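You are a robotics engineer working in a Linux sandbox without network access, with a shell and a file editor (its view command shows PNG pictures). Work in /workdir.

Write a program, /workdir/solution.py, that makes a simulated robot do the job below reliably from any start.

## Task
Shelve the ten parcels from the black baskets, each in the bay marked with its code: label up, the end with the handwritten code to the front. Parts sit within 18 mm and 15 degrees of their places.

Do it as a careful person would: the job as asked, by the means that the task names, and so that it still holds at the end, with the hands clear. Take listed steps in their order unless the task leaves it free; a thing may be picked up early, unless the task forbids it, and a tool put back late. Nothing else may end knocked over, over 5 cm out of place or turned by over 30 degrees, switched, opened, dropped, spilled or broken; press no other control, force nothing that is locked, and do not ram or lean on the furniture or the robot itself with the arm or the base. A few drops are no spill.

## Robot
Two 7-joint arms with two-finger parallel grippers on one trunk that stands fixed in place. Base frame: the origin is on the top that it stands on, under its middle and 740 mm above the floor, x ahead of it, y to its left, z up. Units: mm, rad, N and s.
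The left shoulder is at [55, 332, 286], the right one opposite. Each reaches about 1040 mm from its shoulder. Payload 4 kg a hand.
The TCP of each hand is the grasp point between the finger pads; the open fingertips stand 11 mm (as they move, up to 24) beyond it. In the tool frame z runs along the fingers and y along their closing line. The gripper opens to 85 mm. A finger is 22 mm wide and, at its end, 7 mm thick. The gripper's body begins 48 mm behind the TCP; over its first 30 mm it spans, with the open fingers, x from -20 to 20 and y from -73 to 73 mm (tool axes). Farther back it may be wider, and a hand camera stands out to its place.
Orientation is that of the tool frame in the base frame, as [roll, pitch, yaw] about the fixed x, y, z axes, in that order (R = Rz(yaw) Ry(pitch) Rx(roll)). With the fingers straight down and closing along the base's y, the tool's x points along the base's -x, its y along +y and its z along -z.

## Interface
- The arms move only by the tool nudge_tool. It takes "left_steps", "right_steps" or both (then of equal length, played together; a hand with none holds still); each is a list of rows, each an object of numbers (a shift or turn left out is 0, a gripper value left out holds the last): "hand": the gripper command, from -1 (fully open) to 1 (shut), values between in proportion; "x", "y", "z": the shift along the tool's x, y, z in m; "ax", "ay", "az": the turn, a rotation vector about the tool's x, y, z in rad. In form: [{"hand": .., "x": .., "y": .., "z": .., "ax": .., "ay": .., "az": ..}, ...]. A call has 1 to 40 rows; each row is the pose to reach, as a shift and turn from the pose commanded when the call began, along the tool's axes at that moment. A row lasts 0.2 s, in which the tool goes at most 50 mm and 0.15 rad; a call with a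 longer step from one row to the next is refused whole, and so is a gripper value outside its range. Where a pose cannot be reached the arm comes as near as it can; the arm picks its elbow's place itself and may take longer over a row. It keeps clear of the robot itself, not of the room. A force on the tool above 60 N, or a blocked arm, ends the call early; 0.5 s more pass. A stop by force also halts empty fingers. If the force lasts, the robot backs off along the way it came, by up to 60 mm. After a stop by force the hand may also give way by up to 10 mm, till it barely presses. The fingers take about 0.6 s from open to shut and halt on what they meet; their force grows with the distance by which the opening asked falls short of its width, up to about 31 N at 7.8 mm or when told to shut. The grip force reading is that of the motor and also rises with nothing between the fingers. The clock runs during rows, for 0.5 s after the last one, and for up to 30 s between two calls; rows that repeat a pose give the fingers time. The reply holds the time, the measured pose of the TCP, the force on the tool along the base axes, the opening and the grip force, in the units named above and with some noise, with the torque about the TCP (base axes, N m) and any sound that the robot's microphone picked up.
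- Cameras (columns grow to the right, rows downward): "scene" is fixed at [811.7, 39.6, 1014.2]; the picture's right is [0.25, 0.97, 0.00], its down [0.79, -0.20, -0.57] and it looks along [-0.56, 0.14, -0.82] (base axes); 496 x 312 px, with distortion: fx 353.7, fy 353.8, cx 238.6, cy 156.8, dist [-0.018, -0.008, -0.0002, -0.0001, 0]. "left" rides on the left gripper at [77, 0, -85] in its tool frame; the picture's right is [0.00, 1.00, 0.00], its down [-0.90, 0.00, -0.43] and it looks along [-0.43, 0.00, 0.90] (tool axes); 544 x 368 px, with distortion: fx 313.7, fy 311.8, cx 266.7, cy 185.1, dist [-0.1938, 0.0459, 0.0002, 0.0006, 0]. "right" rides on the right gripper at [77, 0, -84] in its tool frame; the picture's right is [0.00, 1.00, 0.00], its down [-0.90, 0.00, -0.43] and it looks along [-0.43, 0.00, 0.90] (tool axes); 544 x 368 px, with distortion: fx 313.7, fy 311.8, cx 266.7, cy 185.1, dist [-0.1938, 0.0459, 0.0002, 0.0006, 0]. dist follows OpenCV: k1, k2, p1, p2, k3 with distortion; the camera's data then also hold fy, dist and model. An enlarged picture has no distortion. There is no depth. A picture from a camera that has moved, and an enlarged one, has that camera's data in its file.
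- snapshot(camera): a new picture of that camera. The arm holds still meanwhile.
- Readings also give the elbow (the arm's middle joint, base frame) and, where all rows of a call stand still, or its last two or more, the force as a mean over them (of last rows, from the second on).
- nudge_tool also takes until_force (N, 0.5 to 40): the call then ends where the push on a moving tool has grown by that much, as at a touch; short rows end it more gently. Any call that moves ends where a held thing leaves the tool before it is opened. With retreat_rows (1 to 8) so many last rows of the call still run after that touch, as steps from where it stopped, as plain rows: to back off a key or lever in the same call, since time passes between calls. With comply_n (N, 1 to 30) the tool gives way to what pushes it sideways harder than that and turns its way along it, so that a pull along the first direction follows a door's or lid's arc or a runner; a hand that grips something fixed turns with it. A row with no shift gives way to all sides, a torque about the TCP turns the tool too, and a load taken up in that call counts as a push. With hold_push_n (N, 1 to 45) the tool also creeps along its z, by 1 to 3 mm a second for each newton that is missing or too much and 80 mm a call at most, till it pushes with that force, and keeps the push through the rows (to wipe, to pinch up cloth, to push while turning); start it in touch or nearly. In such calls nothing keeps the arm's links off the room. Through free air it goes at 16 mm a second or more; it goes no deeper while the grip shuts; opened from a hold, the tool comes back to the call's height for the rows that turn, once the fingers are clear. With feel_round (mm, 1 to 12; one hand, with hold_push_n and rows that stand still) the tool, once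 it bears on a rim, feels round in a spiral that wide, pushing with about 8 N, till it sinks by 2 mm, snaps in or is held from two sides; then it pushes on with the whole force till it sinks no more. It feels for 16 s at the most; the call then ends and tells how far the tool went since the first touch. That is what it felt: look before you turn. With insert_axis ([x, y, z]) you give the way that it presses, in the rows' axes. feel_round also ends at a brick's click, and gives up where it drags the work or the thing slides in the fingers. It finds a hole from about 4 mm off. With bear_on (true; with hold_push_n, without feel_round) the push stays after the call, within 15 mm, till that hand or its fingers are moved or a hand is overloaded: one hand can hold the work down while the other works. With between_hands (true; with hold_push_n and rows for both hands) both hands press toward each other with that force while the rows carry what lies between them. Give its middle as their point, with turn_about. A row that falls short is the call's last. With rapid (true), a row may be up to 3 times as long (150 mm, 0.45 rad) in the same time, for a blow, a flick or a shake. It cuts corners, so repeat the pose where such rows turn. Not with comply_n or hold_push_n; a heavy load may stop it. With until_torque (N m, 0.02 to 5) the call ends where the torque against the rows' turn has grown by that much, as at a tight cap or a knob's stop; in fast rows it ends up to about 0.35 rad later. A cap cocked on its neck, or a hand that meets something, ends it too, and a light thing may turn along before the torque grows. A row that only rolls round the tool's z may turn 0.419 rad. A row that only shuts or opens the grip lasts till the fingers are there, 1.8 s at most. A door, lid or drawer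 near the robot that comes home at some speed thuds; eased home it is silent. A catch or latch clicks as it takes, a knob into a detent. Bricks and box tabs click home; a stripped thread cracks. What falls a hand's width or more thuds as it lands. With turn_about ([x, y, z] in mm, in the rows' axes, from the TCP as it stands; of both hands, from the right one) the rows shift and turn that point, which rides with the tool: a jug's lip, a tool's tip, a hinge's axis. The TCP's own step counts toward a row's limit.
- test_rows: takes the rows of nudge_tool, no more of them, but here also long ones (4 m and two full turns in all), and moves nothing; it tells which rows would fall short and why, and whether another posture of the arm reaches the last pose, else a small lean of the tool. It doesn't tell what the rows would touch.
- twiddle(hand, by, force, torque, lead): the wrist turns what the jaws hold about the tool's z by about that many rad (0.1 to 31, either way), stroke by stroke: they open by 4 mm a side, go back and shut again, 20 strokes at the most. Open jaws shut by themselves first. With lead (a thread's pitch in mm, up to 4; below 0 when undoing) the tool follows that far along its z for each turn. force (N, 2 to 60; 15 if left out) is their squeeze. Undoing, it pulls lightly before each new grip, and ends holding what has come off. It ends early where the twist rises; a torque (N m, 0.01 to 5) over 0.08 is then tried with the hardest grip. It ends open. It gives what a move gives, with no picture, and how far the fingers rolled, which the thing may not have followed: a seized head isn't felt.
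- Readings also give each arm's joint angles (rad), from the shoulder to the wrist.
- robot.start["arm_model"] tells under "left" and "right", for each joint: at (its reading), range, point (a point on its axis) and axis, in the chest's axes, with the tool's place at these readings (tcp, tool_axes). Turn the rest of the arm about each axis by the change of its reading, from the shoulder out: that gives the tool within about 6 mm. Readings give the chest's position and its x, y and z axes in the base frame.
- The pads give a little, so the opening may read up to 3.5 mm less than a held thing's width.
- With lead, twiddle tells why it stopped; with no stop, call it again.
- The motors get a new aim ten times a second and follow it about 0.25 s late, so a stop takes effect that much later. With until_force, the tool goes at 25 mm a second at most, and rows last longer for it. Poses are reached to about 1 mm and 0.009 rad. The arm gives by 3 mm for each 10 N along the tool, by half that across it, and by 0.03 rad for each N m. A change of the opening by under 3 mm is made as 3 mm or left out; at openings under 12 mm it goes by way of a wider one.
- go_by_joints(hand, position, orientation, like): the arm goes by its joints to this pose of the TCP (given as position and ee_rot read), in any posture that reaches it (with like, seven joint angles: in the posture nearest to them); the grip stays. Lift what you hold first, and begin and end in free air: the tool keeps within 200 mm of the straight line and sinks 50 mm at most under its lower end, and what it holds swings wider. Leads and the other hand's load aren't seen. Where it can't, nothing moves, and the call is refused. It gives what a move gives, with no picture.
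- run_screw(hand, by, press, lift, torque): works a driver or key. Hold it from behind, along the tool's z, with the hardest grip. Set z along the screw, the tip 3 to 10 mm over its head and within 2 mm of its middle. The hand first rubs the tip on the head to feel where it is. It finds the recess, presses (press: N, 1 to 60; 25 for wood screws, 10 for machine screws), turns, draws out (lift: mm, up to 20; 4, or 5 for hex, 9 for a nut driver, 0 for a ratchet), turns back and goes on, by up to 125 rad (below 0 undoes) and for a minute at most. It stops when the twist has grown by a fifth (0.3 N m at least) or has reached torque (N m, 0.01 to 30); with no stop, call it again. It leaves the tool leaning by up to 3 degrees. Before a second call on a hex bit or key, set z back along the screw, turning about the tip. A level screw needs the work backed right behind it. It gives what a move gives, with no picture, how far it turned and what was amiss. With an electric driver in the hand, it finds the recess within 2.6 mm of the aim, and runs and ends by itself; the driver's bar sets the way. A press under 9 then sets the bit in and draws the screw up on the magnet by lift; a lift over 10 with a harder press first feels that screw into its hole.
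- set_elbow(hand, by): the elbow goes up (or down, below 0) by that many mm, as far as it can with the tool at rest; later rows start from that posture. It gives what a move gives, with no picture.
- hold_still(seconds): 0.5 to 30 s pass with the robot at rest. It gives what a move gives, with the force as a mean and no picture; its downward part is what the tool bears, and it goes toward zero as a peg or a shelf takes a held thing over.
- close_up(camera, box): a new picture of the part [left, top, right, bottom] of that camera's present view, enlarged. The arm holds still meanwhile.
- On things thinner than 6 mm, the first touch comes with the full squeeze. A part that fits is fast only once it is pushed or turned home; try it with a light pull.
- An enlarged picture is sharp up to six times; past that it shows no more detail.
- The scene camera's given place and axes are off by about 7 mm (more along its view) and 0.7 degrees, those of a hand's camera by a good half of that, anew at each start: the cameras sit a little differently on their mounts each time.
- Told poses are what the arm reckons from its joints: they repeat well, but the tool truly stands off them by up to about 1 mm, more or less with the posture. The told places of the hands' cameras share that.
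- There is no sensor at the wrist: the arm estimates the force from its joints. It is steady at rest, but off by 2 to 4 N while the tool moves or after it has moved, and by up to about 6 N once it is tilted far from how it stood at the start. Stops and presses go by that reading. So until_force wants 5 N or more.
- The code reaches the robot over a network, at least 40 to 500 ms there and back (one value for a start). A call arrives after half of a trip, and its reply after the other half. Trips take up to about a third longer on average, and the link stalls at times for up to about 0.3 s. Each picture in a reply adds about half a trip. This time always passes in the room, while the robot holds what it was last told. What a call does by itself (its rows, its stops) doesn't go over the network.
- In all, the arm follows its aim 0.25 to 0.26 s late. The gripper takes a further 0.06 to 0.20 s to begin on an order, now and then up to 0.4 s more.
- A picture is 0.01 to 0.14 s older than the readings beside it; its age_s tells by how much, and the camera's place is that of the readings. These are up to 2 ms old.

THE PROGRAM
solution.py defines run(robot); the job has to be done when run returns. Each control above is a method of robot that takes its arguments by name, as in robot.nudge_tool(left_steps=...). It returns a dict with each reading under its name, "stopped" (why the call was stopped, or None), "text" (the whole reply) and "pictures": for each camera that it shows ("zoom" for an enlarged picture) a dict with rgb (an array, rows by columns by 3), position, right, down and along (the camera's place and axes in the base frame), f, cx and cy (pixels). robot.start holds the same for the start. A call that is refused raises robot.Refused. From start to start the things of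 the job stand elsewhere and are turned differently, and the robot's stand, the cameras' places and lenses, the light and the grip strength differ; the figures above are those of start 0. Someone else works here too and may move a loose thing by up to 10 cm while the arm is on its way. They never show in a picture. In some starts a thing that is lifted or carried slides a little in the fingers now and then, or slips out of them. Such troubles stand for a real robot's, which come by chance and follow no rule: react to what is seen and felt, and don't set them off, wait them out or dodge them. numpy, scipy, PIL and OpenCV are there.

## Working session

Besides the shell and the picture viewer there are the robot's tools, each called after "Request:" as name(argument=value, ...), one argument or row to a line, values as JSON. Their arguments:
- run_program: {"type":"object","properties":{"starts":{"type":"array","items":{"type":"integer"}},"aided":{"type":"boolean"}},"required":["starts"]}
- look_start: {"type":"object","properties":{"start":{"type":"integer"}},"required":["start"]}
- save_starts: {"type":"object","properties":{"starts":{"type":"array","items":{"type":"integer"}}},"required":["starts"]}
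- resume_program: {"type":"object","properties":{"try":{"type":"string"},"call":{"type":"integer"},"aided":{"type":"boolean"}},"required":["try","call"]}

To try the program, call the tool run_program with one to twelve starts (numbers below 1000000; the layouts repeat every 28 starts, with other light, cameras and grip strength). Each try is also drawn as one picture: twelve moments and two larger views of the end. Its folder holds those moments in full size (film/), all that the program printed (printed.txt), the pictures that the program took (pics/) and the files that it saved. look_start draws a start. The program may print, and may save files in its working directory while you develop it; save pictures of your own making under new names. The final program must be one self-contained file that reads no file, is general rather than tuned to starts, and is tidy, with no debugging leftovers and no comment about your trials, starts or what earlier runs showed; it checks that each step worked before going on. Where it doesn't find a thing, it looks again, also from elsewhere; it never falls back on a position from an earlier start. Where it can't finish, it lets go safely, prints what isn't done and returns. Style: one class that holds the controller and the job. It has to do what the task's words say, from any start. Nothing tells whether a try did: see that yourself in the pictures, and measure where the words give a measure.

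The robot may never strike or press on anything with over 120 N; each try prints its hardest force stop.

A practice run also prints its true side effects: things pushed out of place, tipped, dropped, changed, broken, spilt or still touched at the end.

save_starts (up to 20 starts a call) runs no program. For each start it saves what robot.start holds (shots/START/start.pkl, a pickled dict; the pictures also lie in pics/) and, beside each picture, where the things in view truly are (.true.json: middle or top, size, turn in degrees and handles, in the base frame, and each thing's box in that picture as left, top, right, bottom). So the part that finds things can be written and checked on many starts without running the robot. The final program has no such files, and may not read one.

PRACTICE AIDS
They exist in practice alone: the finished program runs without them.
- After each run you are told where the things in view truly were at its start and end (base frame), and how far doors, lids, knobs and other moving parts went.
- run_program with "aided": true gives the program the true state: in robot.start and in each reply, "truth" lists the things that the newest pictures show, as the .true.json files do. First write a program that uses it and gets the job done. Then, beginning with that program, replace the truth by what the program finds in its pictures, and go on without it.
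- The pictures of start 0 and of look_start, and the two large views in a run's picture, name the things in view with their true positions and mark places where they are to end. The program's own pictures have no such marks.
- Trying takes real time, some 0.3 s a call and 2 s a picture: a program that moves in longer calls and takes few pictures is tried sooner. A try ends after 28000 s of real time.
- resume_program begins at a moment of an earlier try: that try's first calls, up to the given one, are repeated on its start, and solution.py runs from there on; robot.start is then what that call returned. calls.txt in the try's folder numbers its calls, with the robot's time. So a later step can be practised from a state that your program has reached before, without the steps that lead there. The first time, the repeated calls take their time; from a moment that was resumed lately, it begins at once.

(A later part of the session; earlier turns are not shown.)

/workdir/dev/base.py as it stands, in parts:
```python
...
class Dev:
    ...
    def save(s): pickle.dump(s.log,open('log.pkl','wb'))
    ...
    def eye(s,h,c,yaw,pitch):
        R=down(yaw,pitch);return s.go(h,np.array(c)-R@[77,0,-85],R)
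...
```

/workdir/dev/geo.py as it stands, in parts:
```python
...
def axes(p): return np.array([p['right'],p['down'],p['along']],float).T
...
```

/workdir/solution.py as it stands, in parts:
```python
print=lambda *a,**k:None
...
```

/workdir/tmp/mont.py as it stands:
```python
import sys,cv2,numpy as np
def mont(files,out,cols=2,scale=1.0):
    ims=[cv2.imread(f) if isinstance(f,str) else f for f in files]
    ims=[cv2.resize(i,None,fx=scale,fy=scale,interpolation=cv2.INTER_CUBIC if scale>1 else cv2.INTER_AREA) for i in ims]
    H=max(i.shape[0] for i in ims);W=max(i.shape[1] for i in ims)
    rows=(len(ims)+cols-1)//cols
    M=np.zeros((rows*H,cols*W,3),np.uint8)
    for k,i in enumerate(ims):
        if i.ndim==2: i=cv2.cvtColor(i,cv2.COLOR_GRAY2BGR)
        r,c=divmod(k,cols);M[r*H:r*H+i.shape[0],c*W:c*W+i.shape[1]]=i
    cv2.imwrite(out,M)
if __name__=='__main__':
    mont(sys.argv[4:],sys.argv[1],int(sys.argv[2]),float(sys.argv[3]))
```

Request:
run_program(
  starts=[2,10,11,5,22,17,25,4],
  aided=true,
)

```text
start 2: the program ran to its end; ended at 75 s after 49 calls; force stops 0; side effects: none; picture: runs/008_start2/film.png
truly, at the start (base frame, mm): coded parcel middle [348.0, -764.0, 35.0], turned 93.0 degrees; coded parcel middle [350.0, -671.0, 28.0], turned -92.0 degrees; coded parcel middle [234.0, -723.0, 39.0], turned -176.0 degrees; coded parcel middle [121.0, -771.0, 32.0], turned -85.0 degrees; coded parcel middle [119.0, -678.0, 27.0], turned 89.0 degrees; coded parcel middle [388.0, -23.0, 37.0], turned -91.0 degrees; coded parcel middle [394.0, 70.0, 33.0], turned 83.0 degrees; coded parcel middle [274.0, 27.0, 30.0], turned 0.0 degrees; coded parcel middle [158.0, -11.0, 36.0], turned 90.0 degrees; coded parcel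 middle [189.0, 80.0, 26.0], turned -97.0 degrees; sorting basket middle [274.0, 29.0, 17.0], turned 87.0 degrees; sorting basket middle [234.0, -721.0, 17.0], turned 91.0 degrees
truly, at the end (base frame, mm): coded parcel middle [348.0, -764.0, 35.0], turned 93.0 degrees; coded parcel middle [350.0, -671.0, 28.0], turned -92.0 degrees; coded parcel middle [234.0, -723.0, 39.0], turned -176.0 degrees; coded parcel middle [121.0, -771.0, 32.0], turned -85.0 degrees; coded parcel middle [119.0, -678.0, 27.0], turned 89.0 degrees; coded parcel middle [388.0, -23.0, 37.0], turned -91.0 degrees; coded parcel middle [394.0, 70.0, 33.0], turned 83.0 degrees; coded parcel middle [274.0, 27.0, 30.0], turned 0.0 degrees; coded parcel middle [158.0, -11.0, 36.0], turned 90.0 degrees; coded parcel middle [189.0, 80.0, 26.0], turned -97.0 degrees; sorting basket middle [274.0, 29.0, 17.0], turned 87.0 degrees

start 10: the program ran to its end; ended at 53 s after 49 calls; force stops 0; side effects: none; picture: runs/008_start10/film.png
truly, at the start (base frame, mm): coded parcel middle [316.0, -758.0, 35.0], turned 80.0 degrees; coded parcel middle [339.0, -668.0, 28.0], turned -105.0 degrees; coded parcel middle [214.0, -692.0, 39.0], turned 171.0 degrees; coded parcel middle [86.0, -697.0, 32.0], turned -115.0 degrees; coded parcel middle [113.0, -620.0, 27.0], turned 76.0 degrees; coded parcel middle [378.0, -51.0, 37.0], turned -93.0 degrees; coded parcel middle [387.0, 42.0, 33.0], turned 81.0 degrees; coded parcel middle [266.0, 4.0, 30.0], turned -2.0 degrees; coded parcel middle [171.0, -33.0, 36.0], turned -17.0 degrees; coded parcel middle [155.0, 62.0, 26.0], turned -99.0 degrees; sorting basket middle [266.0, 6.0, 17.0], turned 85.0 degrees; sorting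 basket middle [215.0, -690.0, 17.0], turned 78.0 degrees
truly, at the end (base frame, mm): coded parcel middle [316.0, -758.0, 35.0], turned 80.0 degrees; coded parcel middle [339.0, -668.0, 28.0], turned -105.0 degrees; coded parcel middle [214.0, -692.0, 39.0], turned 171.0 degrees; coded parcel middle [86.0, -697.0, 32.0], turned -115.0 degrees; coded parcel middle [113.0, -620.0, 27.0], turned 76.0 degrees; coded parcel middle [378.0, -51.0, 37.0], turned -93.0 degrees; coded parcel middle [387.0, 42.0, 33.0], turned 81.0 degrees; coded parcel middle [266.0, 4.0, 30.0], turned -2.0 degrees; coded parcel middle [171.0, -33.0, 36.0], turned -17.0 degrees; coded parcel middle [155.0, 62.0, 26.0], turned -99.0 degrees; sorting basket middle [266.0, 6.0, 17.0], turned 85.0 degrees

start 11: the program ran to its end; ended at 75 s after 50 calls; force stops 0; side effects: none; picture: runs/008_start11/film.png
truly, at the start (base frame, mm): coded parcel middle [375.0, -194.0, 35.0], turned 80.0 degrees; coded parcel middle [397.0, -103.0, 28.0], turned -105.0 degrees; coded parcel middle [272.0, -128.0, 39.0], turned 171.0 degrees; coded parcel middle [152.0, -148.0, 32.0], turned -98.0 degrees; coded parcel middle [171.0, -57.0, 27.0], turned 76.0 degrees; coded parcel middle [315.0, 545.0, 37.0], turned -96.0 degrees; coded parcel middle [311.0, 654.0, 33.0], turned 73.0 degrees; coded parcel middle [206.0, 605.0, 30.0], turned -5.0 degrees; coded parcel middle [88.0, 576.0, 36.0], turned 85.0 degrees; coded parcel middle [126.0, 665.0, 26.0], turned -159.0 degrees; sorting basket middle [207.0, 607.0, 17.0], turned 82.0 degrees; sorting basket middle [272.0, -126.0, 17.0], turned 78.0 degrees
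truly, at the end (base frame, mm): coded parcel middle [375.0, -194.0, 35.0], turned 80.0 degrees; coded parcel middle [397.0, -103.0, 28.0], turned -105.0 degrees; coded parcel middle [272.0, -128.0, 39.0], turned 171.0 degrees; coded parcel middle [152.0, -148.0, 32.0], turned -98.0 degrees; coded parcel middle [171.0, -57.0, 27.0], turned 76.0 degrees; coded parcel middle [315.0, 545.0, 37.0], turned -96.0 degrees; coded parcel middle [311.0, 654.0, 33.0], turned 73.0 degrees; coded parcel middle [206.0, 605.0, 30.0], turned -5.0 degrees; coded parcel middle [88.0, 576.0, 36.0], turned 85.0 degrees; coded parcel middle [126.0, 665.0, 26.0], turned -159.0 degrees; sorting basket middle [272.0, -126.0, 17.0], turned 78.0 degrees; label feeder middle [194.0, -925.0, 38.0], turned 90.0 degrees

start 5: the program ran to its end; ended at 63 s after 49 calls; force stops 0; side effects: none; picture: runs/008_start5/film.png
truly, at the start (base frame, mm): coded parcel middle [273.0, -783.0, 35.0], turned 79.0 degrees; coded parcel middle [318.0, -696.0, 28.0], turned -19.0 degrees; coded parcel middle [173.0, -698.0, 39.0], turned -34.0 degrees; coded parcel middle [51.0, -734.0, 32.0], turned -99.0 degrees; coded parcel middle [71.0, -643.0, 27.0], turned 75.0 degrees; coded parcel middle [378.0, 1.0, 37.0], turned -82.0 degrees; coded parcel middle [370.0, 94.0, 33.0], turned 92.0 degrees; coded parcel middle [258.0, 33.0, 30.0], turned 9.0 degrees; coded parcel middle [150.0, -23.0, 36.0], turned 99.0 degrees; coded parcel middle [138.0, 69.0, 26.0], turned -88.0 degrees; sorting basket middle [172.0, -713.0, 17.0], turned 77.0 degrees; sorting basket middle [258.0, 35.0, 17.0], turned 96.0 degrees
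truly, at the end (base frame, mm): coded parcel middle [273.0, -783.0, 35.0], turned 79.0 degrees; coded parcel middle [318.0, -696.0, 28.0], turned -19.0 degrees; coded parcel middle [173.0, -698.0, 39.0], turned -34.0 degrees; coded parcel middle [51.0, -734.0, 32.0], turned -99.0 degrees; coded parcel middle [71.0, -643.0, 27.0], turned 75.0 degrees; coded parcel middle [378.0, 1.0, 37.0], turned -82.0 degrees; coded parcel middle [370.0, 94.0, 33.0], turned 92.0 degrees; coded parcel middle [258.0, 33.0, 30.0], turned 9.0 degrees; coded parcel middle [150.0, -23.0, 36.0], turned 99.0 degrees; coded parcel middle [138.0, 69.0, 26.0], turned -88.0 degrees; sorting basket middle [258.0, 35.0, 17.0], turned 96.0 degrees

start 22: the program ran to its end; ended at 73 s after 49 calls; force stops 0; side effects: none; picture: runs/008_start22/film.png
truly, at the start (base frame, mm): coded parcel middle [315.0, -746.0, 35.0], turned 88.0 degrees; coded parcel middle [325.0, -653.0, 28.0], turned -97.0 degrees; coded parcel middle [204.0, -694.0, 39.0], turned 179.0 degrees; coded parcel middle [72.0, -747.0, 32.0], turned 83.0 degrees; coded parcel middle [94.0, -638.0, 27.0], turned 84.0 degrees; coded parcel middle [377.0, -27.0, 37.0], turned -96.0 degrees; coded parcel middle [357.0, 68.0, 33.0], turned 1.0 degrees; coded parcel middle [268.0, 33.0, 30.0], turned -5.0 degrees; coded parcel middle [149.0, 5.0, 36.0], turned 85.0 degrees; coded parcel middle [153.0, 102.0, 26.0], turned -22.0 degrees; sorting basket middle [204.0, -692.0, 17.0], turned 86.0 degrees; sorting basket middle [268.0, 35.0, 17.0], turned 82.0 degrees
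truly, at the end (base frame, mm): coded parcel middle [315.0, -746.0, 35.0], turned 88.0 degrees; coded parcel middle [325.0, -653.0, 28.0], turned -97.0 degrees; coded parcel middle [204.0, -694.0, 39.0], turned 179.0 degrees; coded parcel middle [72.0, -747.0, 32.0], turned 83.0 degrees; coded parcel middle [94.0, -638.0, 27.0], turned 84.0 degrees; coded parcel middle [377.0, -27.0, 37.0], turned -96.0 degrees; coded parcel middle [357.0, 68.0, 33.0], turned 1.0 degrees; coded parcel middle [268.0, 33.0, 30.0], turned -5.0 degrees; coded parcel middle [149.0, 5.0, 36.0], turned 85.0 degrees; coded parcel middle [153.0, 102.0, 26.0], turned -22.0 degrees; sorting basket middle [268.0, 35.0, 17.0], turned 82.0 degrees

start 17: the program ran to its end; ended at 55 s after 49 calls; force stops 0; side effects: none; picture: runs/008_start17/film.png
truly, at the start (base frame, mm): coded parcel middle [280.0, -784.0, 35.0], turned 82.0 degrees; coded parcel middle [280.0, -691.0, 28.0], turned 163.0 degrees; coded parcel middle [175.0, -722.0, 39.0], turned 173.0 degrees; coded parcel middle [56.0, -747.0, 32.0], turned -96.0 degrees; coded parcel middle [70.0, -655.0, 27.0], turned 78.0 degrees; coded parcel middle [414.0, -33.0, 37.0], turned -89.0 degrees; coded parcel middle [391.0, 71.0, 33.0], turned 88.0 degrees; coded parcel middle [282.0, 29.0, 30.0], turned 174.0 degrees; coded parcel middle [184.0, -27.0, 36.0], turned 92.0 degrees; coded parcel middle [186.0, 66.0, 26.0], turned -95.0 degrees; sorting basket middle [300.0, 16.0, 17.0], turned 89.0 degrees
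truly, at the end (base frame, mm): coded parcel middle [280.0, -784.0, 35.0], turned 82.0 degrees; coded parcel middle [280.0, -691.0, 28.0], turned 163.0 degrees; coded parcel middle [175.0, -722.0, 39.0], turned 173.0 degrees; coded parcel middle [56.0, -747.0, 32.0], turned -96.0 degrees; coded parcel middle [70.0, -655.0, 27.0], turned 78.0 degrees; coded parcel middle [414.0, -33.0, 37.0], turned -89.0 degrees; coded parcel middle [391.0, 71.0, 33.0], turned 88.0 degrees; coded parcel middle [282.0, 29.0, 30.0], turned 174.0 degrees; coded parcel middle [184.0, -27.0, 36.0], turned 92.0 degrees; coded parcel middle [186.0, 66.0, 26.0], turned -95.0 degrees; sorting basket middle [300.0, 16.0, 17.0], turned 89.0 degrees

start 25: the program ran to its end; ended at 61 s after 49 calls; force stops 0; side effects: none; picture: runs/008_start25/film.png
truly, at the start (base frame, mm): coded parcel middle [352.0, -740.0, 35.0], turned 93.0 degrees; coded parcel middle [353.0, -647.0, 28.0], turned -92.0 degrees; coded parcel middle [237.0, -700.0, 39.0], turned -176.0 degrees; coded parcel middle [114.0, -726.0, 32.0], turned 82.0 degrees; coded parcel middle [134.0, -637.0, 27.0], turned 105.0 degrees; coded parcel middle [368.0, 17.0, 37.0], turned -100.0 degrees; coded parcel middle [388.0, 96.0, 33.0], turned 88.0 degrees; coded parcel middle [272.0, 43.0, 30.0], turned 5.0 degrees; coded parcel middle [160.0, -6.0, 36.0], turned 95.0 degrees; coded parcel middle [155.0, 87.0, 26.0], turned -92.0 degrees; sorting basket middle [237.0, -698.0, 17.0], turned 91.0 degrees; sorting basket middle [272.0, 45.0, 17.0], turned 92.0 degrees
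truly, at the end (base frame, mm): coded parcel middle [352.0, -740.0, 35.0], turned 93.0 degrees; coded parcel middle [353.0, -647.0, 28.0], turned -92.0 degrees; coded parcel middle [237.0, -700.0, 39.0], turned -176.0 degrees; coded parcel middle [114.0, -726.0, 32.0], turned 82.0 degrees; coded parcel middle [134.0, -637.0, 27.0], turned 105.0 degrees; coded parcel middle [368.0, 17.0, 37.0], turned -100.0 degrees; coded parcel middle [388.0, 96.0, 33.0], turned 88.0 degrees; coded parcel middle [272.0, 43.0, 30.0], turned 5.0 degrees; coded parcel middle [160.0, -6.0, 36.0], turned 95.0 degrees; coded parcel middle [155.0, 87.0, 26.0], turned -92.0 degrees; sorting basket middle [272.0, 45.0, 17.0], turned 92.0 degrees

start 4: the program ran to its end; ended at 68 s after 49 calls; force stops 0; side effects: none; picture: runs/008_start4/film.png
truly, at the start (base frame, mm): coded parcel middle [383.0, -145.0, 35.0], turned 97.0 degrees; coded parcel middle [378.0, -52.0, 28.0], turned -88.0 degrees; coded parcel middle [266.0, -111.0, 39.0], turned -172.0 degrees; coded parcel middle [137.0, -160.0, 32.0], turned -176.0 degrees; coded parcel middle [148.0, -73.0, 27.0], turned 93.0 degrees; coded parcel middle [335.0, 601.0, 37.0], turned -83.0 degrees; coded parcel middle [334.0, 689.0, 33.0], turned 105.0 degrees; coded parcel middle [216.0, 636.0, 30.0], turned 8.0 degrees; coded parcel middle [106.0, 583.0, 36.0], turned 98.0 degrees; coded parcel middle [97.0, 675.0, 26.0], turned -89.0 degrees; sorting basket middle [266.0, -109.0, 17.0], turned 95.0 degrees; sorting basket middle [216.0, 638.0, 17.0], turned 95.0 degrees
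truly, at the end (base frame, mm): coded parcel middle [383.0, -145.0, 35.0], turned 97.0 degrees; coded parcel middle [378.0, -52.0, 28.0], turned -88.0 degrees; coded parcel middle [266.0, -111.0, 39.0], turned -172.0 degrees; coded parcel middle [137.0, -160.0, 32.0], turned -176.0 degrees; coded parcel middle [148.0, -73.0, 27.0], turned 93.0 degrees; coded parcel middle [335.0, 601.0, 37.0], turned -83.0 degrees; coded parcel middle [334.0, 689.0, 33.0], turned 105.0 degrees; coded parcel middle [216.0, 636.0, 30.0], turned 8.0 degrees; coded parcel middle [106.0, 583.0, 36.0], turned 98.0 degrees; coded parcel middle [97.0, 675.0, 26.0], turned -89.0 degrees; sorting basket middle [266.0, -109.0, 17.0], turned 95.0 degrees; label feeder middle [194.0, -925.0, 38.0], turned 90.0 degrees
```

```bash
cd /workdir; cat > dev/vis.py <<'E'
import cv2, numpy as np
from types import SimpleNamespace
from scipy import ndimage, optimize
from scipy.spatial.transform import Rotation

def turn(v): return Rotation.from_rotvec(v).as_matrix()
def heading(yaw): return turn([0,0,yaw])
def wrap(a): return (a+np.pi)%(2*np.pi)-np.pi
CORNERS=np.array([[.5,.5,0],[-.5,.5,0],[-.5,-.5,0],[.5,-.5,0]])

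class V:
    def __init__(s): s.mount=np.zeros(6)
    def view(s,p):
        return SimpleNamespace(rgb=p['rgb'].astype(np.float32),told_axes=np.array([p['right'],p['down'],p['along']],float).T,told_place=np.array(p['position'],float),
            f=np.array([p['f'],p.get('fy',p['f'])]),c=np.array([p['cx'],p['cy']]),dist=np.array(p.get('dist',np.zeros(5)),float))
    def camera(s,v,mount=None):
        m=s.mount if mount is None else mount
        return v.told_place+v.told_axes@m[:3], v.told_axes@turn(m[3:])
    def project(s,v,X):
        C,A=s.camera(v);q=(X-C)@A
        z=np.maximum(q[...,2],1e-3);x=q[...,0]/z;y=q[...,1]/z;r=x*x+y*y
        k1,k2,p1,p2,k3=v.dist;g=1+r*(k1+r*(k2+r*k3))
        uv=np.stack([x*g+2*p1*x*y+p2*(r+2*x*x),y*g+p1*(r+2*y*y)+2*p2*x*y],-1)*v.f+v.c
        uv[(q[...,2]<1)|(r>2.5)]=-1e4
        return uv
    def sample(s,v,img,X):
        uv=s.project(v,X).astype(np.float32)
        H,W=img.shape[:2]
        ok=(uv[...,0]>=0)&(uv[...,0]<=W-1)&(uv[...,1]>=0)&(uv[...,1]<=H-1)
        return cv2.remap(img,uv[...,0],uv[...,1],cv2.INTER_LINEAR,borderMode=cv2.BORDER_REPLICATE),ok
    def grid(s,centre,axes,size,step):
        """rows along axes x, columns along axes y"""
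        a,b=[(np.arange(int(round(n/step)))-(int(round(n/step))-1)/2)*step for n in size]
        return centre+a[:,None,None]*axes[:,0]+b[None,:,None]*axes[:,1]
    def fit_rect(s,v,img,centre,yaw,size,reach,step=0.25):
        """rectangle on a level plane whose inside is brighter than its outside"""
        centre=np.array(centre,float);size=np.array(size,float)
        for r in (reach,2.0):
            rows=[];rhs=[];wt=[]
            for k in range(4):
                A=heading(yaw+k*np.pi/2);d=size[k%2]/2;n=0.84*size[1-k%2]
                G=s.grid(centre+A[:,0]*d,A,(2*r+2,n),step)
                P,ok=s.sample(v,img,G)
                if ok[len(ok)//2].mean()<0.9: return None
                D=-ndimage.gaussian_filter1d(P,0.5/step,axis=0,order=1,mode='nearest')
                for cols in np.array_split(np.arange(D.shape[1]),8):
                    g=D[:,cols].mean(1);i=1+int(np.argmax(g[1:-1]))
                    den=g[i-1]-2*g[i]+g[i+1]
                    off=(i+(np.clip(.5*(g[i-1]-g[i+1])/den,-1,1) if den<0 else 0)-(len(g)-1)/2)*step
                    t=(cols.mean()-(D.shape[1]-1)/2)*step
                    rows.append([A[0,0],A[1,0],-t/30,.5*(k%2==0),.5*(k%2==1)]);rhs.append(off)
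            rows=np.array(rows);rhs=np.array(rhs);w=np.ones(len(rhs))
            for _ in range(8):
                x=np.linalg.lstsq(rows*w[:,None],rhs*w,rcond=None)[0];e=rhs-rows@x;w=1/np.sqrt(1+(e/0.5)**2)
            centre[:2]+=x[:2];yaw+=x[2]/30;size+=x[3:]
        return SimpleNamespace(centre=centre,yaw=yaw,size=size,rough=np.percentile(abs(e),80))
    def brown(s,rgb):
        r,g,b=np.moveaxis(rgb,-1,0)
        return (r-b)/(r+b+20)
    def find_labels(s,v,z=58,span=300):
        C,_=s.camera(v);step=0.8
        G=s.grid(np.array([C[0],C[1],z]),np.eye(3),(2*span,2*span),step)
        paper=v.rgb.min(2)
        top,ok=s.sample(v,paper,G);top[~ok]=0
        filled=cv2.morphologyEx(top,cv2.MORPH_CLOSE,np.ones((5,5)))
        found=[]
        for level in range(60,230,15):
            mask=cv2.morphologyEx((filled>level).astype(np.uint8),cv2.MORPH_OPEN,np.ones((2,2)))
            for c in cv2.findContours(mask,cv2.RETR_LIST,cv2.CHAIN_APPROX_SIMPLE)[0]:
                area=cv2.contourArea(c)*step**2
                if not 1300<area<4500: continue
                (u,w),(a,b),ang=cv2.minAreaRect(c)
                yaw=np.radians(90-ang)
                if a<b: a,b,yaw=b,a,yaw+np.pi/2
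                fill=area/(a*b*step**2)
                if fill<0.85 or not 1.2<a/b<1.65: continue
                found.append((fill,G[0,0]+[w*step,u*step,0],yaw,np.array([a,b])*step))
        out=[]
        for fill,c,yaw,size in sorted(found,key=lambda f:-f[0]):
            if any(np.linalg.norm(c-l.centre)<25 for l in out): continue
            l=s.fit_rect(v,paper,c,yaw,size,2.0)
            if l is None or l.rough>1.0: continue
            P,_=s.sample(v,v.rgb,s.grid(l.centre,heading(l.yaw),l.size*[1.3,0.9],0.5))
            n=int(len(P)*.12);inner=P[n+3:-n-3].mean(2);white=np.percentile(inner,90)
            ink=(inner<0.65*white).mean();br=s.brown(P)
            ends=min(np.median(br[:n-3]),np.median(br[3-n:]))-np.median(br[n:-n])
            l.ink=ink;l.ends=ends;l.view=v
            if ink>0.06 and ends>0.08: out.append(l)
        return out
E
cat > tmp/t.py <<'E'
import sys,glob,pickle,time;sys.path.insert(0,'dev')
from vis import *
for f in sorted(glob.glob('runs/00[78]_*/log.pkl')):
    L=pickle.load(open(f,'rb'));T=[t for t in L[0]['T'] if 'parcel' in t['name']]
    s=V();o=[];t0=time.time();allr=[];bad=0
    for p in L:
        if p['tag'] in('over','top','topz'):
            ls=s.find_labels(s.view(p));o.append(p['tag'][0]+p['tag'][3:4].replace('r','')+str(len(ls)))
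            for l in ls:
                d=min(np.hypot(*(l.centre[:2]-t['centre'][:2])) for t in T);bad+=d>30
                allr.append([l.rough,l.ink,l.ends,l.size[0]/l.size[1]])
    a=np.array(allr);print(f[5:-8],' '.join(o),'bad',bad,a.min(0).round(2),a.max(0).round(2),round(time.time()-t0,1))
E
python3 tmp/t.py
```

```text
007_start3 o5 t3 tz1 t1 tz1 t3 tz1 t4 tz1 t2 tz1 o4 t0 tz1 t2 tz1 t2 tz1 t1 tz1 t2 tz1 bad 0 [0.08 0.14 0.15 1.39] [0.65 0.26 0.41 1.42] 1.4
007_start6 o5 t1 tz1 t3 tz1 t3 tz1 t2 tz1 t2 tz1 o5 t3 tz1 t1 tz1 t3 tz1 t3 tz1 t2 tz1 bad 0 [0.07 0.17 0.13 1.4 ] [0.62 0.28 0.44 1.44] 1.3
008_start10 o5 t3 tz1 t2 tz1 t3 tz1 t3 tz1 t1 tz1 o5 t2 tz1 t4 tz1 t3 tz1 t2 tz1 t3 tz1 bad 0 [0.07 0.18 0.11 1.4 ] [0.6  0.27 0.43 1.69] 1.4
008_start11 o5 t1 tz1 t2 tz1 t3 tz1 t1 tz1 t4 tz1 o5 t3 tz1 t2 tz1 t3 tz1 t3 tz1 t1 tz1 bad 0 [0.07 0.07 0.12 1.4 ] [0.76 0.27 0.43 1.44] 1.5
008_start17 o5 t4 tz1 t3 tz1 t3 tz1 t3 tz1 t1 tz1 o5 t1 tz1 t3 tz1 t3 tz1 t1 tz1 t3 tz1 bad 0 [0.07 0.16 0.12 1.4 ] [0.78 0.25 0.42 1.43] 1.4
008_start2 o5 t3 tz1 t1 tz1 t3 tz1 t3 tz1 t1 tz1 o5 t2 tz1 t2 tz1 t3 tz1 t1 tz1 t3 tz1 bad 0 [0.08 0.14 0.16 1.39] [0.71 0.27 0.41 1.59] 1.5
008_start22 o5 t4 tz1 t2 tz1 t3 tz1 t2 tz0 t1 tz1 o4 t0 tz1 t4 tz2 t3 tz1 t1 tz1 t3 tz1 bad 0 [0.08 0.08 0.11 1.37] [0.72 0.25 0.4  1.64] 1.4
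008_start25 o5 t4 tz1 t1 tz1 t3 tz1 t3 tz1 t1 tz1 o5 t2 tz1 t3 tz1 t3 tz1 t2 tz1 t2 tz1 bad 0 [0.07 0.2  0.13 1.4 ] [0.62 0.28 0.43 1.43] 1.5
008_start4 o5 t2 tz1 t2 tz1 t3 tz1 t1 tz1 t2 tz1 o5 t3 tz1 t1 tz1 t3 tz1 t3 tz1 t2 tz1 bad 0 [0.09 0.14 0.17 1.4 ] [0.61 0.29 0.43 1.43] 1.4
008_start5 o4 t3 tz1 t2 tz1 t3 tz1 t2 tz1 t1 tz1 o5 t1 tz1 t1 tz1 t3 tz1 t1 tz1 t2 tz1 bad 0 [0.08 0.12 0.16 1.39] [0.98 0.27 0.41 1.59] 1.4
```

```bash
cd /workdir; cat > tmp/t.py <<'E'
import sys,glob,pickle,time;sys.path.insert(0,'dev');sys.path.insert(0,'tmp')
from vis import *
from mont import mont
ims=[]
for f in sorted(glob.glob('runs/00[78]_*/log.pkl')):
    L=pickle.load(open(f,'rb'));s=V()
    for p in L:
        if p['tag'] in('over','top','topz'):
            v=s.view(p);ls=s.find_labels(v)
            if len(ls)<{'over':5,'top':1,'topz':1}[p['tag']]:
                im=p['rgb'][:,:,::-1].copy()
                for l in ls: cv2.polylines(im,[s.project(v,l.centre+(CORNERS*[*l.size,0])@heading(l.yaw).T).round().astype(np.int32)],True,(0,255,0))
                ims.append(im)
mont(ims,'tmp/m.png',3,1)
E
python3 tmp/t.py
```

```text
(no output)
```

View /workdir/tmp/m.png

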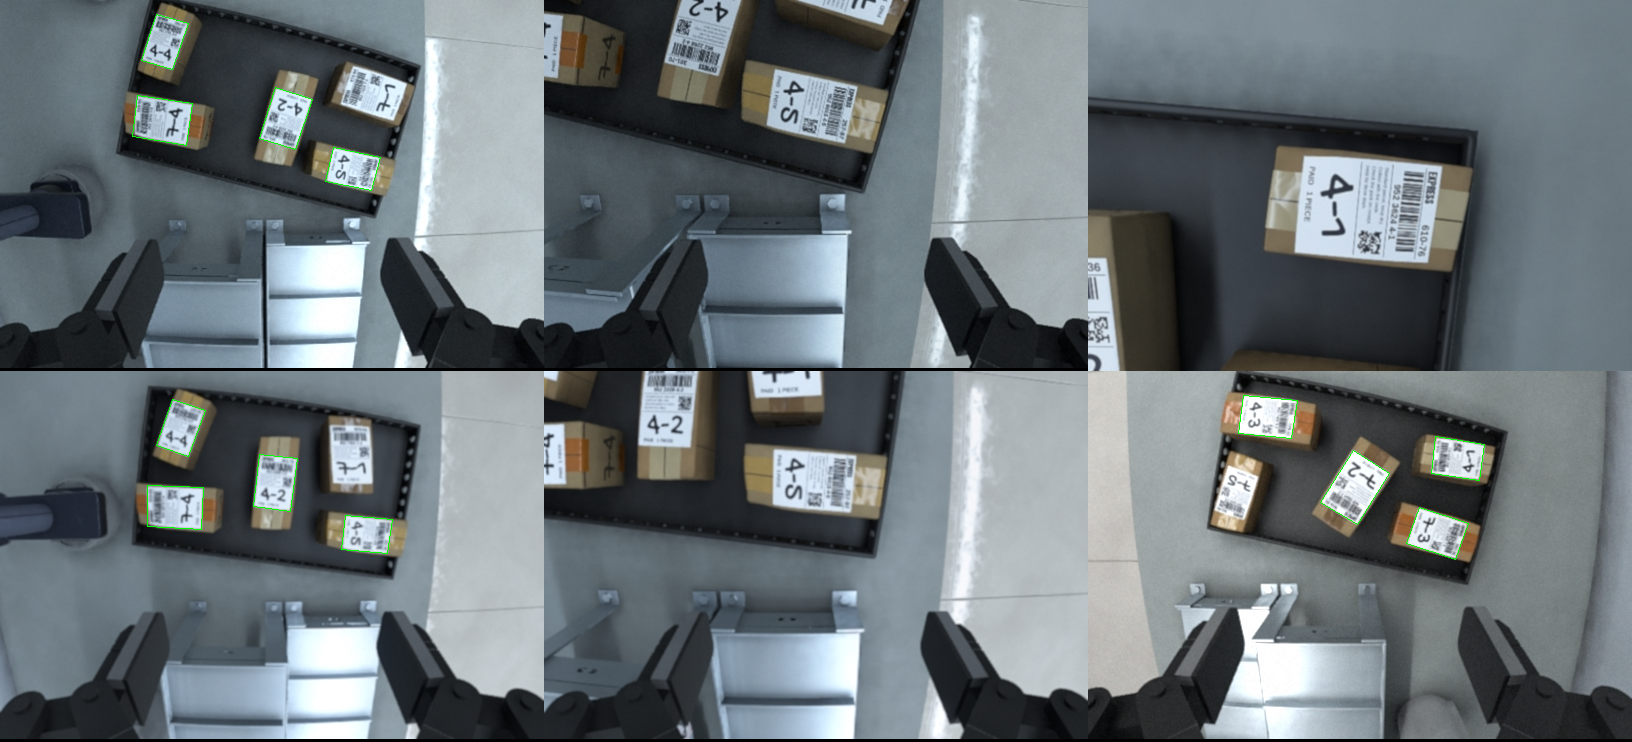

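```bash
cd /workdir; python3 - <<'E'
import re
s=open('dev/vis.py').read()
s=s.replace("            if l is None or l.rough>1.0: continue","            if getattr(s,'dbg',0): print('  cand',c.round(),size.round(),round(fill,2),l and round(l.rough,2))\n            if l is None or l.rough>1.0: continue")
s=s.replace("            if ink>0.06 and","            if getattr(s,'dbg',0): print('     ',ink,ends)\n            if ink>0.06 and")
open('dev/vis.py','w').write(s)
E
cat > tmp/t.py <<'E'
import sys,glob,pickle,time;sys.path.insert(0,'dev');sys.path.insert(0,'tmp')
from vis import *
for f in sorted(glob.glob('runs/00[78]_*/log.pkl')):
    L=pickle.load(open(f,'rb'));s=V()
    for p in L:
        if p['tag'] in('over','top','topz'):
            v=s.view(p);s.dbg=0;ls=s.find_labels(v)
            if len(ls)<{'over':5,'top':1,'topz':1}[p['tag']]:
                print(f,p['tag']);s.dbg=1;s.find_labels(v)
E
python3 tmp/t.py | cut -c1-70 | awk 'NR<60'
```

```text
runs/007_start3/log.pkl over
  cand [167. 203.  58.] [59. 42.] 0.95 0.25
      0.204 0.304928
  cand [392.  47.  58.] [59. 42.] 0.94 0.34
      0.14685150375939848 0.20884347
  cand [161. 109.  58.] [71. 50.] 0.94 0.6
      0.21565656565656566 0.3556677
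  cand [ 373. -157.   58.] [80. 58.] 0.93 0.79
      0.0 -0.083973534
  cand [374. -83.  58.] [77. 62.] 0.91 0.64
      0.0 -0.081707254
  cand [412. 140.  58.] [82. 52.] 0.9 1.04
  cand [412. 140.  58.] [81. 51.] 0.89 1.02
  cand [412. 140.  58.] [79. 50.] 0.89 1.05
  cand [412. 140.  58.] [80. 51.] 0.89 1.04
  cand [309. 105.  58.] [69. 44.] 0.89 0.21
      0.188135593220339 0.15506276
  cand [412. 140.  58.] [78. 50.] 0.88 1.05
runs/007_start3/log.pkl top
  cand [309. 105.  58.] [58. 44.] 0.87 None
  cand [309. 105.  58.] [58. 45.] 0.87 None
  cand [309. 106.  58.] [57. 44.] 0.87 None
runs/008_start22/log.pkl topz
runs/008_start22/log.pkl over
  cand [270.  32.  58.] [63. 43.] 0.96 0.2
      0.15286016949152542 0.14870927
  cand [159.  98.  58.] [59. 42.] 0.95 0.29
      0.17394495412844035 0.29636914
  cand [382. -29.  58.] [59. 42.] 0.95 0.42
      0.10946196660482375 0.19772416
  cand [149.   3.  58.] [70. 50.] 0.93 0.58
      0.1868970723932556 0.32289276
runs/008_start22/log.pkl top
  cand [272.  28.  58.] [57. 43.] 0.95 None
  cand [272.  28.  58.] [58. 43.] 0.95 None
  cand [274.  15.  58.] [82. 52.] 0.9 None
runs/008_start5/log.pkl over
  cand [ 177. -698.   58.] [72. 51.] 0.97 0.13
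      0.1687944408532644 0.20982867
  cand [  78. -643.   58.] [64. 46.] 0.96 0.12
      0.19725181718609977 0.39254484
  cand [  55. -733.   58.] [62. 43.] 0.94 0.47
      0.17539787798408488 0.17204219
  cand [ 280. -784.   58.] [67. 46.] 0.94 0.21
      0.11597609952003135 0.24228847
```

```bash
cd /workdir; cat > tmp/t.py <<'E'
import sys,glob,pickle,time;sys.path.insert(0,'dev');sys.path.insert(0,'tmp')
from vis import *
from mont import mont
ims=[];acc=[]
for f in ['runs/007_start6/log.pkl','runs/008_start4/log.pkl']:
    L=pickle.load(open(f,'rb'));s=V();T=[t for t in L[0]['T'] if 'parcel' in t['name']];row={}
    for p in L:
        if p['tag']=='topz':
            v=s.view(p);C=v.told_place
            k=int(np.argmin([np.hypot(*(C[:2]-t['centre'][:2])) for t in T]));t=T[k]
            l=s.find_labels(v,z=t['foot_top_z'][1])[0]
            fy=np.radians(t['yaw']-90)
            if abs(wrap(l.yaw-fy))>1.5:l.yaw+=np.pi
            G=l.centre+(s.grid(np.zeros(3),np.eye(3),(1.0*200,1.0*141),1)/[200,141,1]*[*l.size,0])@heading(l.yaw).T
            P,_=s.sample(v,v.rgb,G);row[k]=P[:,:,::-1].astype(np.uint8);g=P.mean(2);acc.append(g/np.percentile(g,90))
            print(k,t['size'],l.size.round(1),round(l.size[1]/t['size'][0],3),round(np.degrees(wrap(l.yaw-fy)),1),((l.centre-t['centre'])@heading(fy)).round(1))
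    ims+=[row[k] for k in range(10)]
A=np.mean(acc,0)
ims.append(np.clip(A*230,0,255).astype(np.uint8))
mont(ims,'tmp/m.png',10,1)
np.save('tmp/avg.npy',A)
print((100*(1-cv2.resize(A,(10,20),interpolation=cv2.INTER_AREA))).round().astype(int))
E
python3 tmp/t.py
```

```text
5 [45.0, 100.0, 66.0] [57.4 40.6] 0.901 0.9 [-0.6  2.9 33. ]
6 [55.0, 92.0, 58.0] [69.9 49.2] 0.894 1.7 [-2.9  0.3 29. ]
7 [49.0, 112.0, 52.0] [62.7 44.1] 0.899 -2.1 [-0.4 -3.2 26. ]
8 [53.0, 98.0, 64.0] [67.5 47.6] 0.899 0.5 [ 1.8  3.5 32. ]
9 [47.0, 90.0, 43.0] [60.  42.2] 0.898 1.8 [-0.   3.1 21. ]
0 [50.0, 110.0, 62.0] [64.1 45. ] 0.901 2.0 [ 1.9  2.1 31. ]
1 [46.0, 95.0, 48.0] [58.4 41.2] 0.896 -2.0 [-1.3 -2.1 24. ]
2 [54.0, 105.0, 70.0] [69.1 48.6] 0.899 1.1 [ 1.8  2.4 35. ]
3 [48.0, 88.0, 56.0] [60.8 42.9] 0.893 2.1 [-2.1 -2.9 28. ]
4 [52.0, 108.0, 45.0] [66.4 46.7] 0.897 -2.0 [ 1.7  3.  22. ]
5 [45.0, 100.0, 66.0] [58. 41.] 0.912 0.7 [-3.4  0.2 33. ]
6 [55.0, 92.0, 58.0] [70.6 49.7] 0.903 2.4 [ 3.3 -0.9 29. ]
7 [49.0, 112.0, 52.0] [63.3 44.5] 0.908 -2.3 [ 3.1 -0.1 26. ]
8 [53.0, 98.0, 64.0] [68.2 48.1] 0.908 0.6 [ 3.4 -0.1 32. ]
9 [47.0, 90.0, 43.0] [60.5 42.6] 0.906 1.7 [-3.4 -0.8 21. ]
0 [50.0, 110.0, 62.0] [64.7 45.5] 0.91 1.7 [-2.8  0.2 31. ]
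1 [46.0, 95.0, 48.0] [58.9 41.7] 0.906 -2.4 [ 2.6  0.2 24. ]
2 [54.0, 105.0, 70.0] [69.8 49.1] 0.909 0.7 [-3.3 -0.  35. ]
3 [48.0, 88.0, 56.0] [61.4 43.3] 0.902 2.3 [-0.3  2.6 28. ]
4 [52.0, 108.0, 45.0] [67.  47.1] 0.906 -2.3 [-2.3 -0.3 22. ]
[[20 28 28 22  4  4 18 14 18 16]
 [20 36 40 31  3  3 24 21 23 15]
 [16 32 33 35 34 33 35 32 31 11]
 [15 41 45 45 43 42 46 42 42  8]
 [16 41 44 46 42 43 46 42 42  7]
 [ 6 11 30 23 28 29 22 20 11  5]
 [ 8  9 19 20 22 22 18 18  9  8]
 [ 7 13 12 12 11 12  6 25 24 15]
 [ 7 13 13 11 12  5  3 41 41 21]
 [ 7 12 10 13 10 13  7 37 39 18]
 [ 7 12 11 11 11  3  3 32 37 18]
 [ 8  9  9  9  9  9  9  9  9  8]
 [ 4 17 29  6  3  4 19 32  7  4]
 [ 4 12 51 23  3  4 32 46 11  4]
 [ 4 26 48 46 36 37 25 48 13  4]
 [ 5 14 36 48 13  7 29 30 27  4]
 [ 5  3  8 33  4  3 23 40 22  4]
 [ 6  3  3  4  3  3  3  3  3  5]
 [ 7 23 23 11 19 23 17  3  3  5]
 [13  8  7  5  4  4  5  4  5  7]]
```

View /workdir/tmp/m.png

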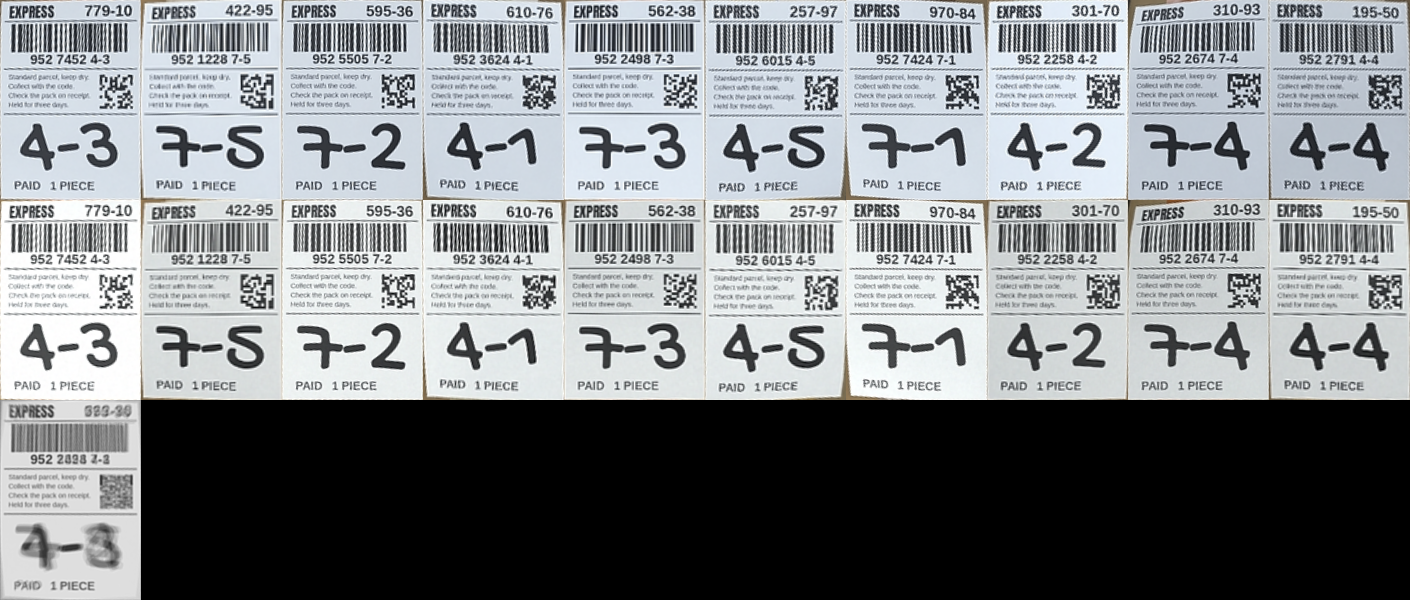

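```bash
cd /workdir; python3 - <<'E'
s=open('dev/vis.py').read()
s=s[:s.index("    def find_labels")]
s=s.replace("return SimpleNamespace(rgb=p['rgb'].astype(np.float32),","return SimpleNamespace(rgb=p['rgb'].astype(np.float32),paper=p['rgb'].min(2).astype(np.float32),")
s+='''
    def label_pattern(s,width,step):
        u,v=np.moveaxis(s.grid(np.zeros(3),np.eye(3),(1.55*width,1.1*width),step/2)[...,:2]/[1.414*width,width]+.5,-1,0)
        img=np.full(u.shape,.35,np.float32)
        for u0,u1,v0,v1,shade in LABEL_LAYOUT:
            img[(u>u0)&(u<u1)&(v>v0)&(v<v1)]=shade
        return cv2.resize(img,None,fx=.5,fy=.5,interpolation=cv2.INTER_AREA)
    def search(s,v,patterns,step,centre,span,yaws,least):
        G=s.grid(np.array(centre,float),np.eye(3),(2*span,2*span),step)
        blur=max(0.3,0.5*step*v.f[0]/abs(v.told_place[2]-centre[2]))
        top,ok=s.sample(v,cv2.GaussianBlur(v.paper,(0,0),blur),G);top[~ok]=np.median(top)
        n=len(top);mid=(n-1)/2;hits=[]
        for yaw in yaws:
            c,si=np.cos(yaw),np.sin(yaw)
            M=np.array([[c,si,mid-c*mid-si*mid],[-si,c,mid+si*mid-c*mid]])
            img=cv2.warpAffine(top,M,(n,n),flags=cv2.INTER_LINEAR|cv2.WARP_INVERSE_MAP,borderMode=cv2.BORDER_REFLECT)
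            for k,pat in enumerate(patterns):
                r=cv2.matchTemplate(img,pat,cv2.TM_CCOEFF_NORMED)
                for i,j in np.argwhere((r>least)&(r==cv2.dilate(r,np.ones((15,15))))):
                    off=(np.array([i,j])+(np.array(pat.shape)-1)/2-mid)*step
                    hits.append((r[i,j],centre+heading(yaw)@[*off,0],yaw,k))
        out=[]
        for h in sorted(hits,key=lambda h:-h[0]):
            if all(np.linalg.norm(h[1]-o[1])>30 for o in out): out.append(h)
        return out
    def align(s,v,pattern,step,centre,axes,free,blurs=(2.5,1.2),img=None):
        """free: indices into shift xyz, turn xyz (pattern's axes), scale"""
        centre=np.array(centre,float);C,_=s.camera(v);img=v.paper if img is None else img
        L=s.grid(np.zeros(3),np.eye(3),np.array(pattern.shape)*step,step);scale=1.
        img=cv2.GaussianBlur(img,(0,0),max(0.3,0.4*step*v.f[0]/np.linalg.norm(centre-C)))
        for blur in blurs:
            for _ in range(12):
                P,ok=s.sample(v,img,centre+scale*L@axes.T);m=ok.astype(np.float32)
                if m.mean()<0.4: return None
                def band(a):
                    g=[cv2.GaussianBlur(a*m,(0,0),b/step)/np.maximum(cv2.GaussianBlur(m,(0,0),b/step),1e-3) for b in(blur,blur*3+4)]
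                    d=g[0]-g[1];return d/(d[ok].std()+1e-6)
                a,b=band(P),band(pattern)
                gu,gv=np.gradient((a+b)/2,step*scale);ok=ndimage.binary_erosion(ok)
                X=scale*L[ok];ray=X-(C-centre)@axes
                g=np.stack([gu[ok],gv[ok],-(gu[ok]*ray[:,0]+gv[ok]*ray[:,1])/ray[:,2]],1)
                J=np.c_[g,np.cross(X,g)/30,(g*X).sum(1)/30][:,free]
                e=(b-a)[ok];w=1/(1+(e/0.7)**2)
                d=np.zeros(7);H=(J*w[:,None]).T@J
                d[free]=np.linalg.solve(H+1e-4*np.trace(H)/len(free)*np.eye(len(free)),J.T@(w*e))
                d*=min(1,2*blur/max(abs(d).max(),1e-9))
                centre=centre+axes@d[:3];axes=axes@turn(d[3:6]/30);scale*=np.exp(d[6]/30)
                if abs(d).max()<0.03: break
        return SimpleNamespace(centre=centre,axes=axes,scale=scale,score=float(np.corrcoef(a[ok],b[ok])[0,1]),seen=float(m.mean()),yaw=np.arctan2(axes[1,0],axes[0,0]))
    def find_labels(s,v,centre,span):
        widths=(39,44,50);pats=[s.label_pattern(w,1.6) for w in widths];out=[]
        for sc,c,yaw,k in s.search(v,pats,1.6,centre,span,np.radians(np.arange(0,360,10)),0.45)[:14]:
            best=None
            for y in(yaw,yaw+np.pi):
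                f=s.align(v,s.label_pattern(widths[k],0.8),0.8,c,heading(y),[0,1,5,6])
                if f and (best is None or f.score>best.score): best=f
            if best: best.width=widths[k]*best.scale;best.coarse=sc;out.append(best)
        return out
'''
s=s.replace("class V:",'''LABEL_LAYOUT=((0,1,0,1,1.0),(.02,.09,.04,.40,.62),(.02,.09,.62,.95,.8),(.12,.26,.08,.9,.56),(.27,.35,.2,.8,.8),(.36,.55,.05,.62,.9),(.38,.54,.7,.95,.6),(.62,.85,.15,.42,.66),(.72,.77,.42,.62,.6),(.62,.85,.62,.88,.68),(.9,.95,.1,.7,.8))
class V:''')
open('dev/vis.py','w').write(s)
E
cat > tmp/t.py <<'E'
import sys,glob,pickle,time;sys.path.insert(0,'dev')
from vis import *
for f in sorted(glob.glob('runs/00[78]_*/log.pkl')):
    L=pickle.load(open(f,'rb'));T=[t for t in L[0]['T'] if 'parcel' in t['name']]
    s=V();o=[];t0=time.time();good=[];bad=[]
    for p in L:
        if p['tag'] in('over','topz'):
            v=s.view(p)
            ls=s.find_labels(v,np.r_[v.told_place[:2],58],260 if p['tag']=='over' else 70);n=0
            for l in ls:
                t=min(T,key=lambda t:np.hypot(*(l.centre[:2]-t['centre'][:2])));d=np.hypot(*(l.centre[:2]-t['centre'][:2]))
                ok=d<15 and abs(wrap(l.yaw-np.radians(t['yaw']-90)))<0.1;n+=ok
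                (good if ok else bad).append([l.coarse,l.score])
            o.append(n)
    print(f[5:-8],o,'good min',np.min(good,0).round(2),'bad max',np.max(bad,0).round(2) if bad else 0,round(time.time()-t0,1))
E
python3 tmp/t.py
```

```text
007_start3 [np.int64(5), np.int64(1), np.int64(1), np.int64(1), np.int64(1), np.int64(1), np.int64(5), np.int64(1), np.int64(1), np.int64(1), np.int64(1), np.int64(1)] good min [0.61 0.85] bad max [0.55 0.55] 2.0
007_start6 [np.int64(5), np.int64(1), np.int64(1), np.int64(1), np.int64(1), np.int64(1), np.int64(5), np.int64(1), np.int64(1), np.int64(1), np.int64(1), np.int64(1)] good min [0.63 0.86] bad max [0.54 0.4 ] 2.2
008_start10 [np.int64(5), np.int64(1), np.int64(1), np.int64(1), np.int64(1), np.int64(1), np.int64(5), np.int64(1), np.int64(1), np.int64(1), np.int64(1), np.int64(1)] good min [0.68 0.87] bad max [0.6  0.56] 2.3
008_start11 [np.int64(5), np.int64(1), np.int64(1), np.int64(1), np.int64(1), np.int64(1), np.int64(5), np.int64(1), np.int64(1), np.int64(1), np.int64(1), np.int64(1)] good min [0.63 0.86] bad max [0.54 0.53] 2.1
008_start17 [np.int64(5), np.int64(1), np.int64(1), np.int64(1), np.int64(1), np.int64(1), np.int64(5), np.int64(1), np.int64(1), np.int64(1), np.int64(1), np.int64(1)] good min [0.61 0.87] bad max [0.57 0.57] 2.1
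008_start2 [np.int64(5), np.int64(1), np.int64(1), np.int64(1), np.int64(1), np.int64(1), np.int64(5), np.int64(1), np.int64(1), np.int64(1), np.int64(1), np.int64(1)] good min [0.61 0.86] bad max [0.55 0.55] 1.8
008_start22 [np.int64(5), np.int64(1), np.int64(1), np.int64(1), np.int64(1), np.int64(1), np.int64(5), np.int64(1), np.int64(1), np.int64(1), np.int64(1), np.int64(1)] good min [0.64 0.85] bad max [0.54 0.52] 2.3
008_start25 [np.int64(5), np.int64(1), np.int64(1), np.int64(1), np.int64(1), np.int64(1), np.int64(5), np.int64(1), np.int64(1), np.int64(1), np.int64(1), np.int64(1)] good min [0.65 0.86] bad max [0.53 0.5 ] 2.2
008_start4 [np.int64(5), np.int64(1), np.int64(1), np.int64(1), np.int64(1), np.int64(1), np.int64(5), np.int64(1), np.int64(1), np.int64(1), np.int64(1), np.int64(1)] good min [0.58 0.86] bad max [0.53 0.49] 2.0
008_start5 [np.int64(5), np.int64(1), np.int64(1), np.int64(1), np.int64(1), np.int64(1), np.int64(5), np.int64(1), np.int64(1), np.int64(1), np.int64(1), np.int64(1)] good min [0.64 0.86] bad max [0.55 0.43] 2.3
```

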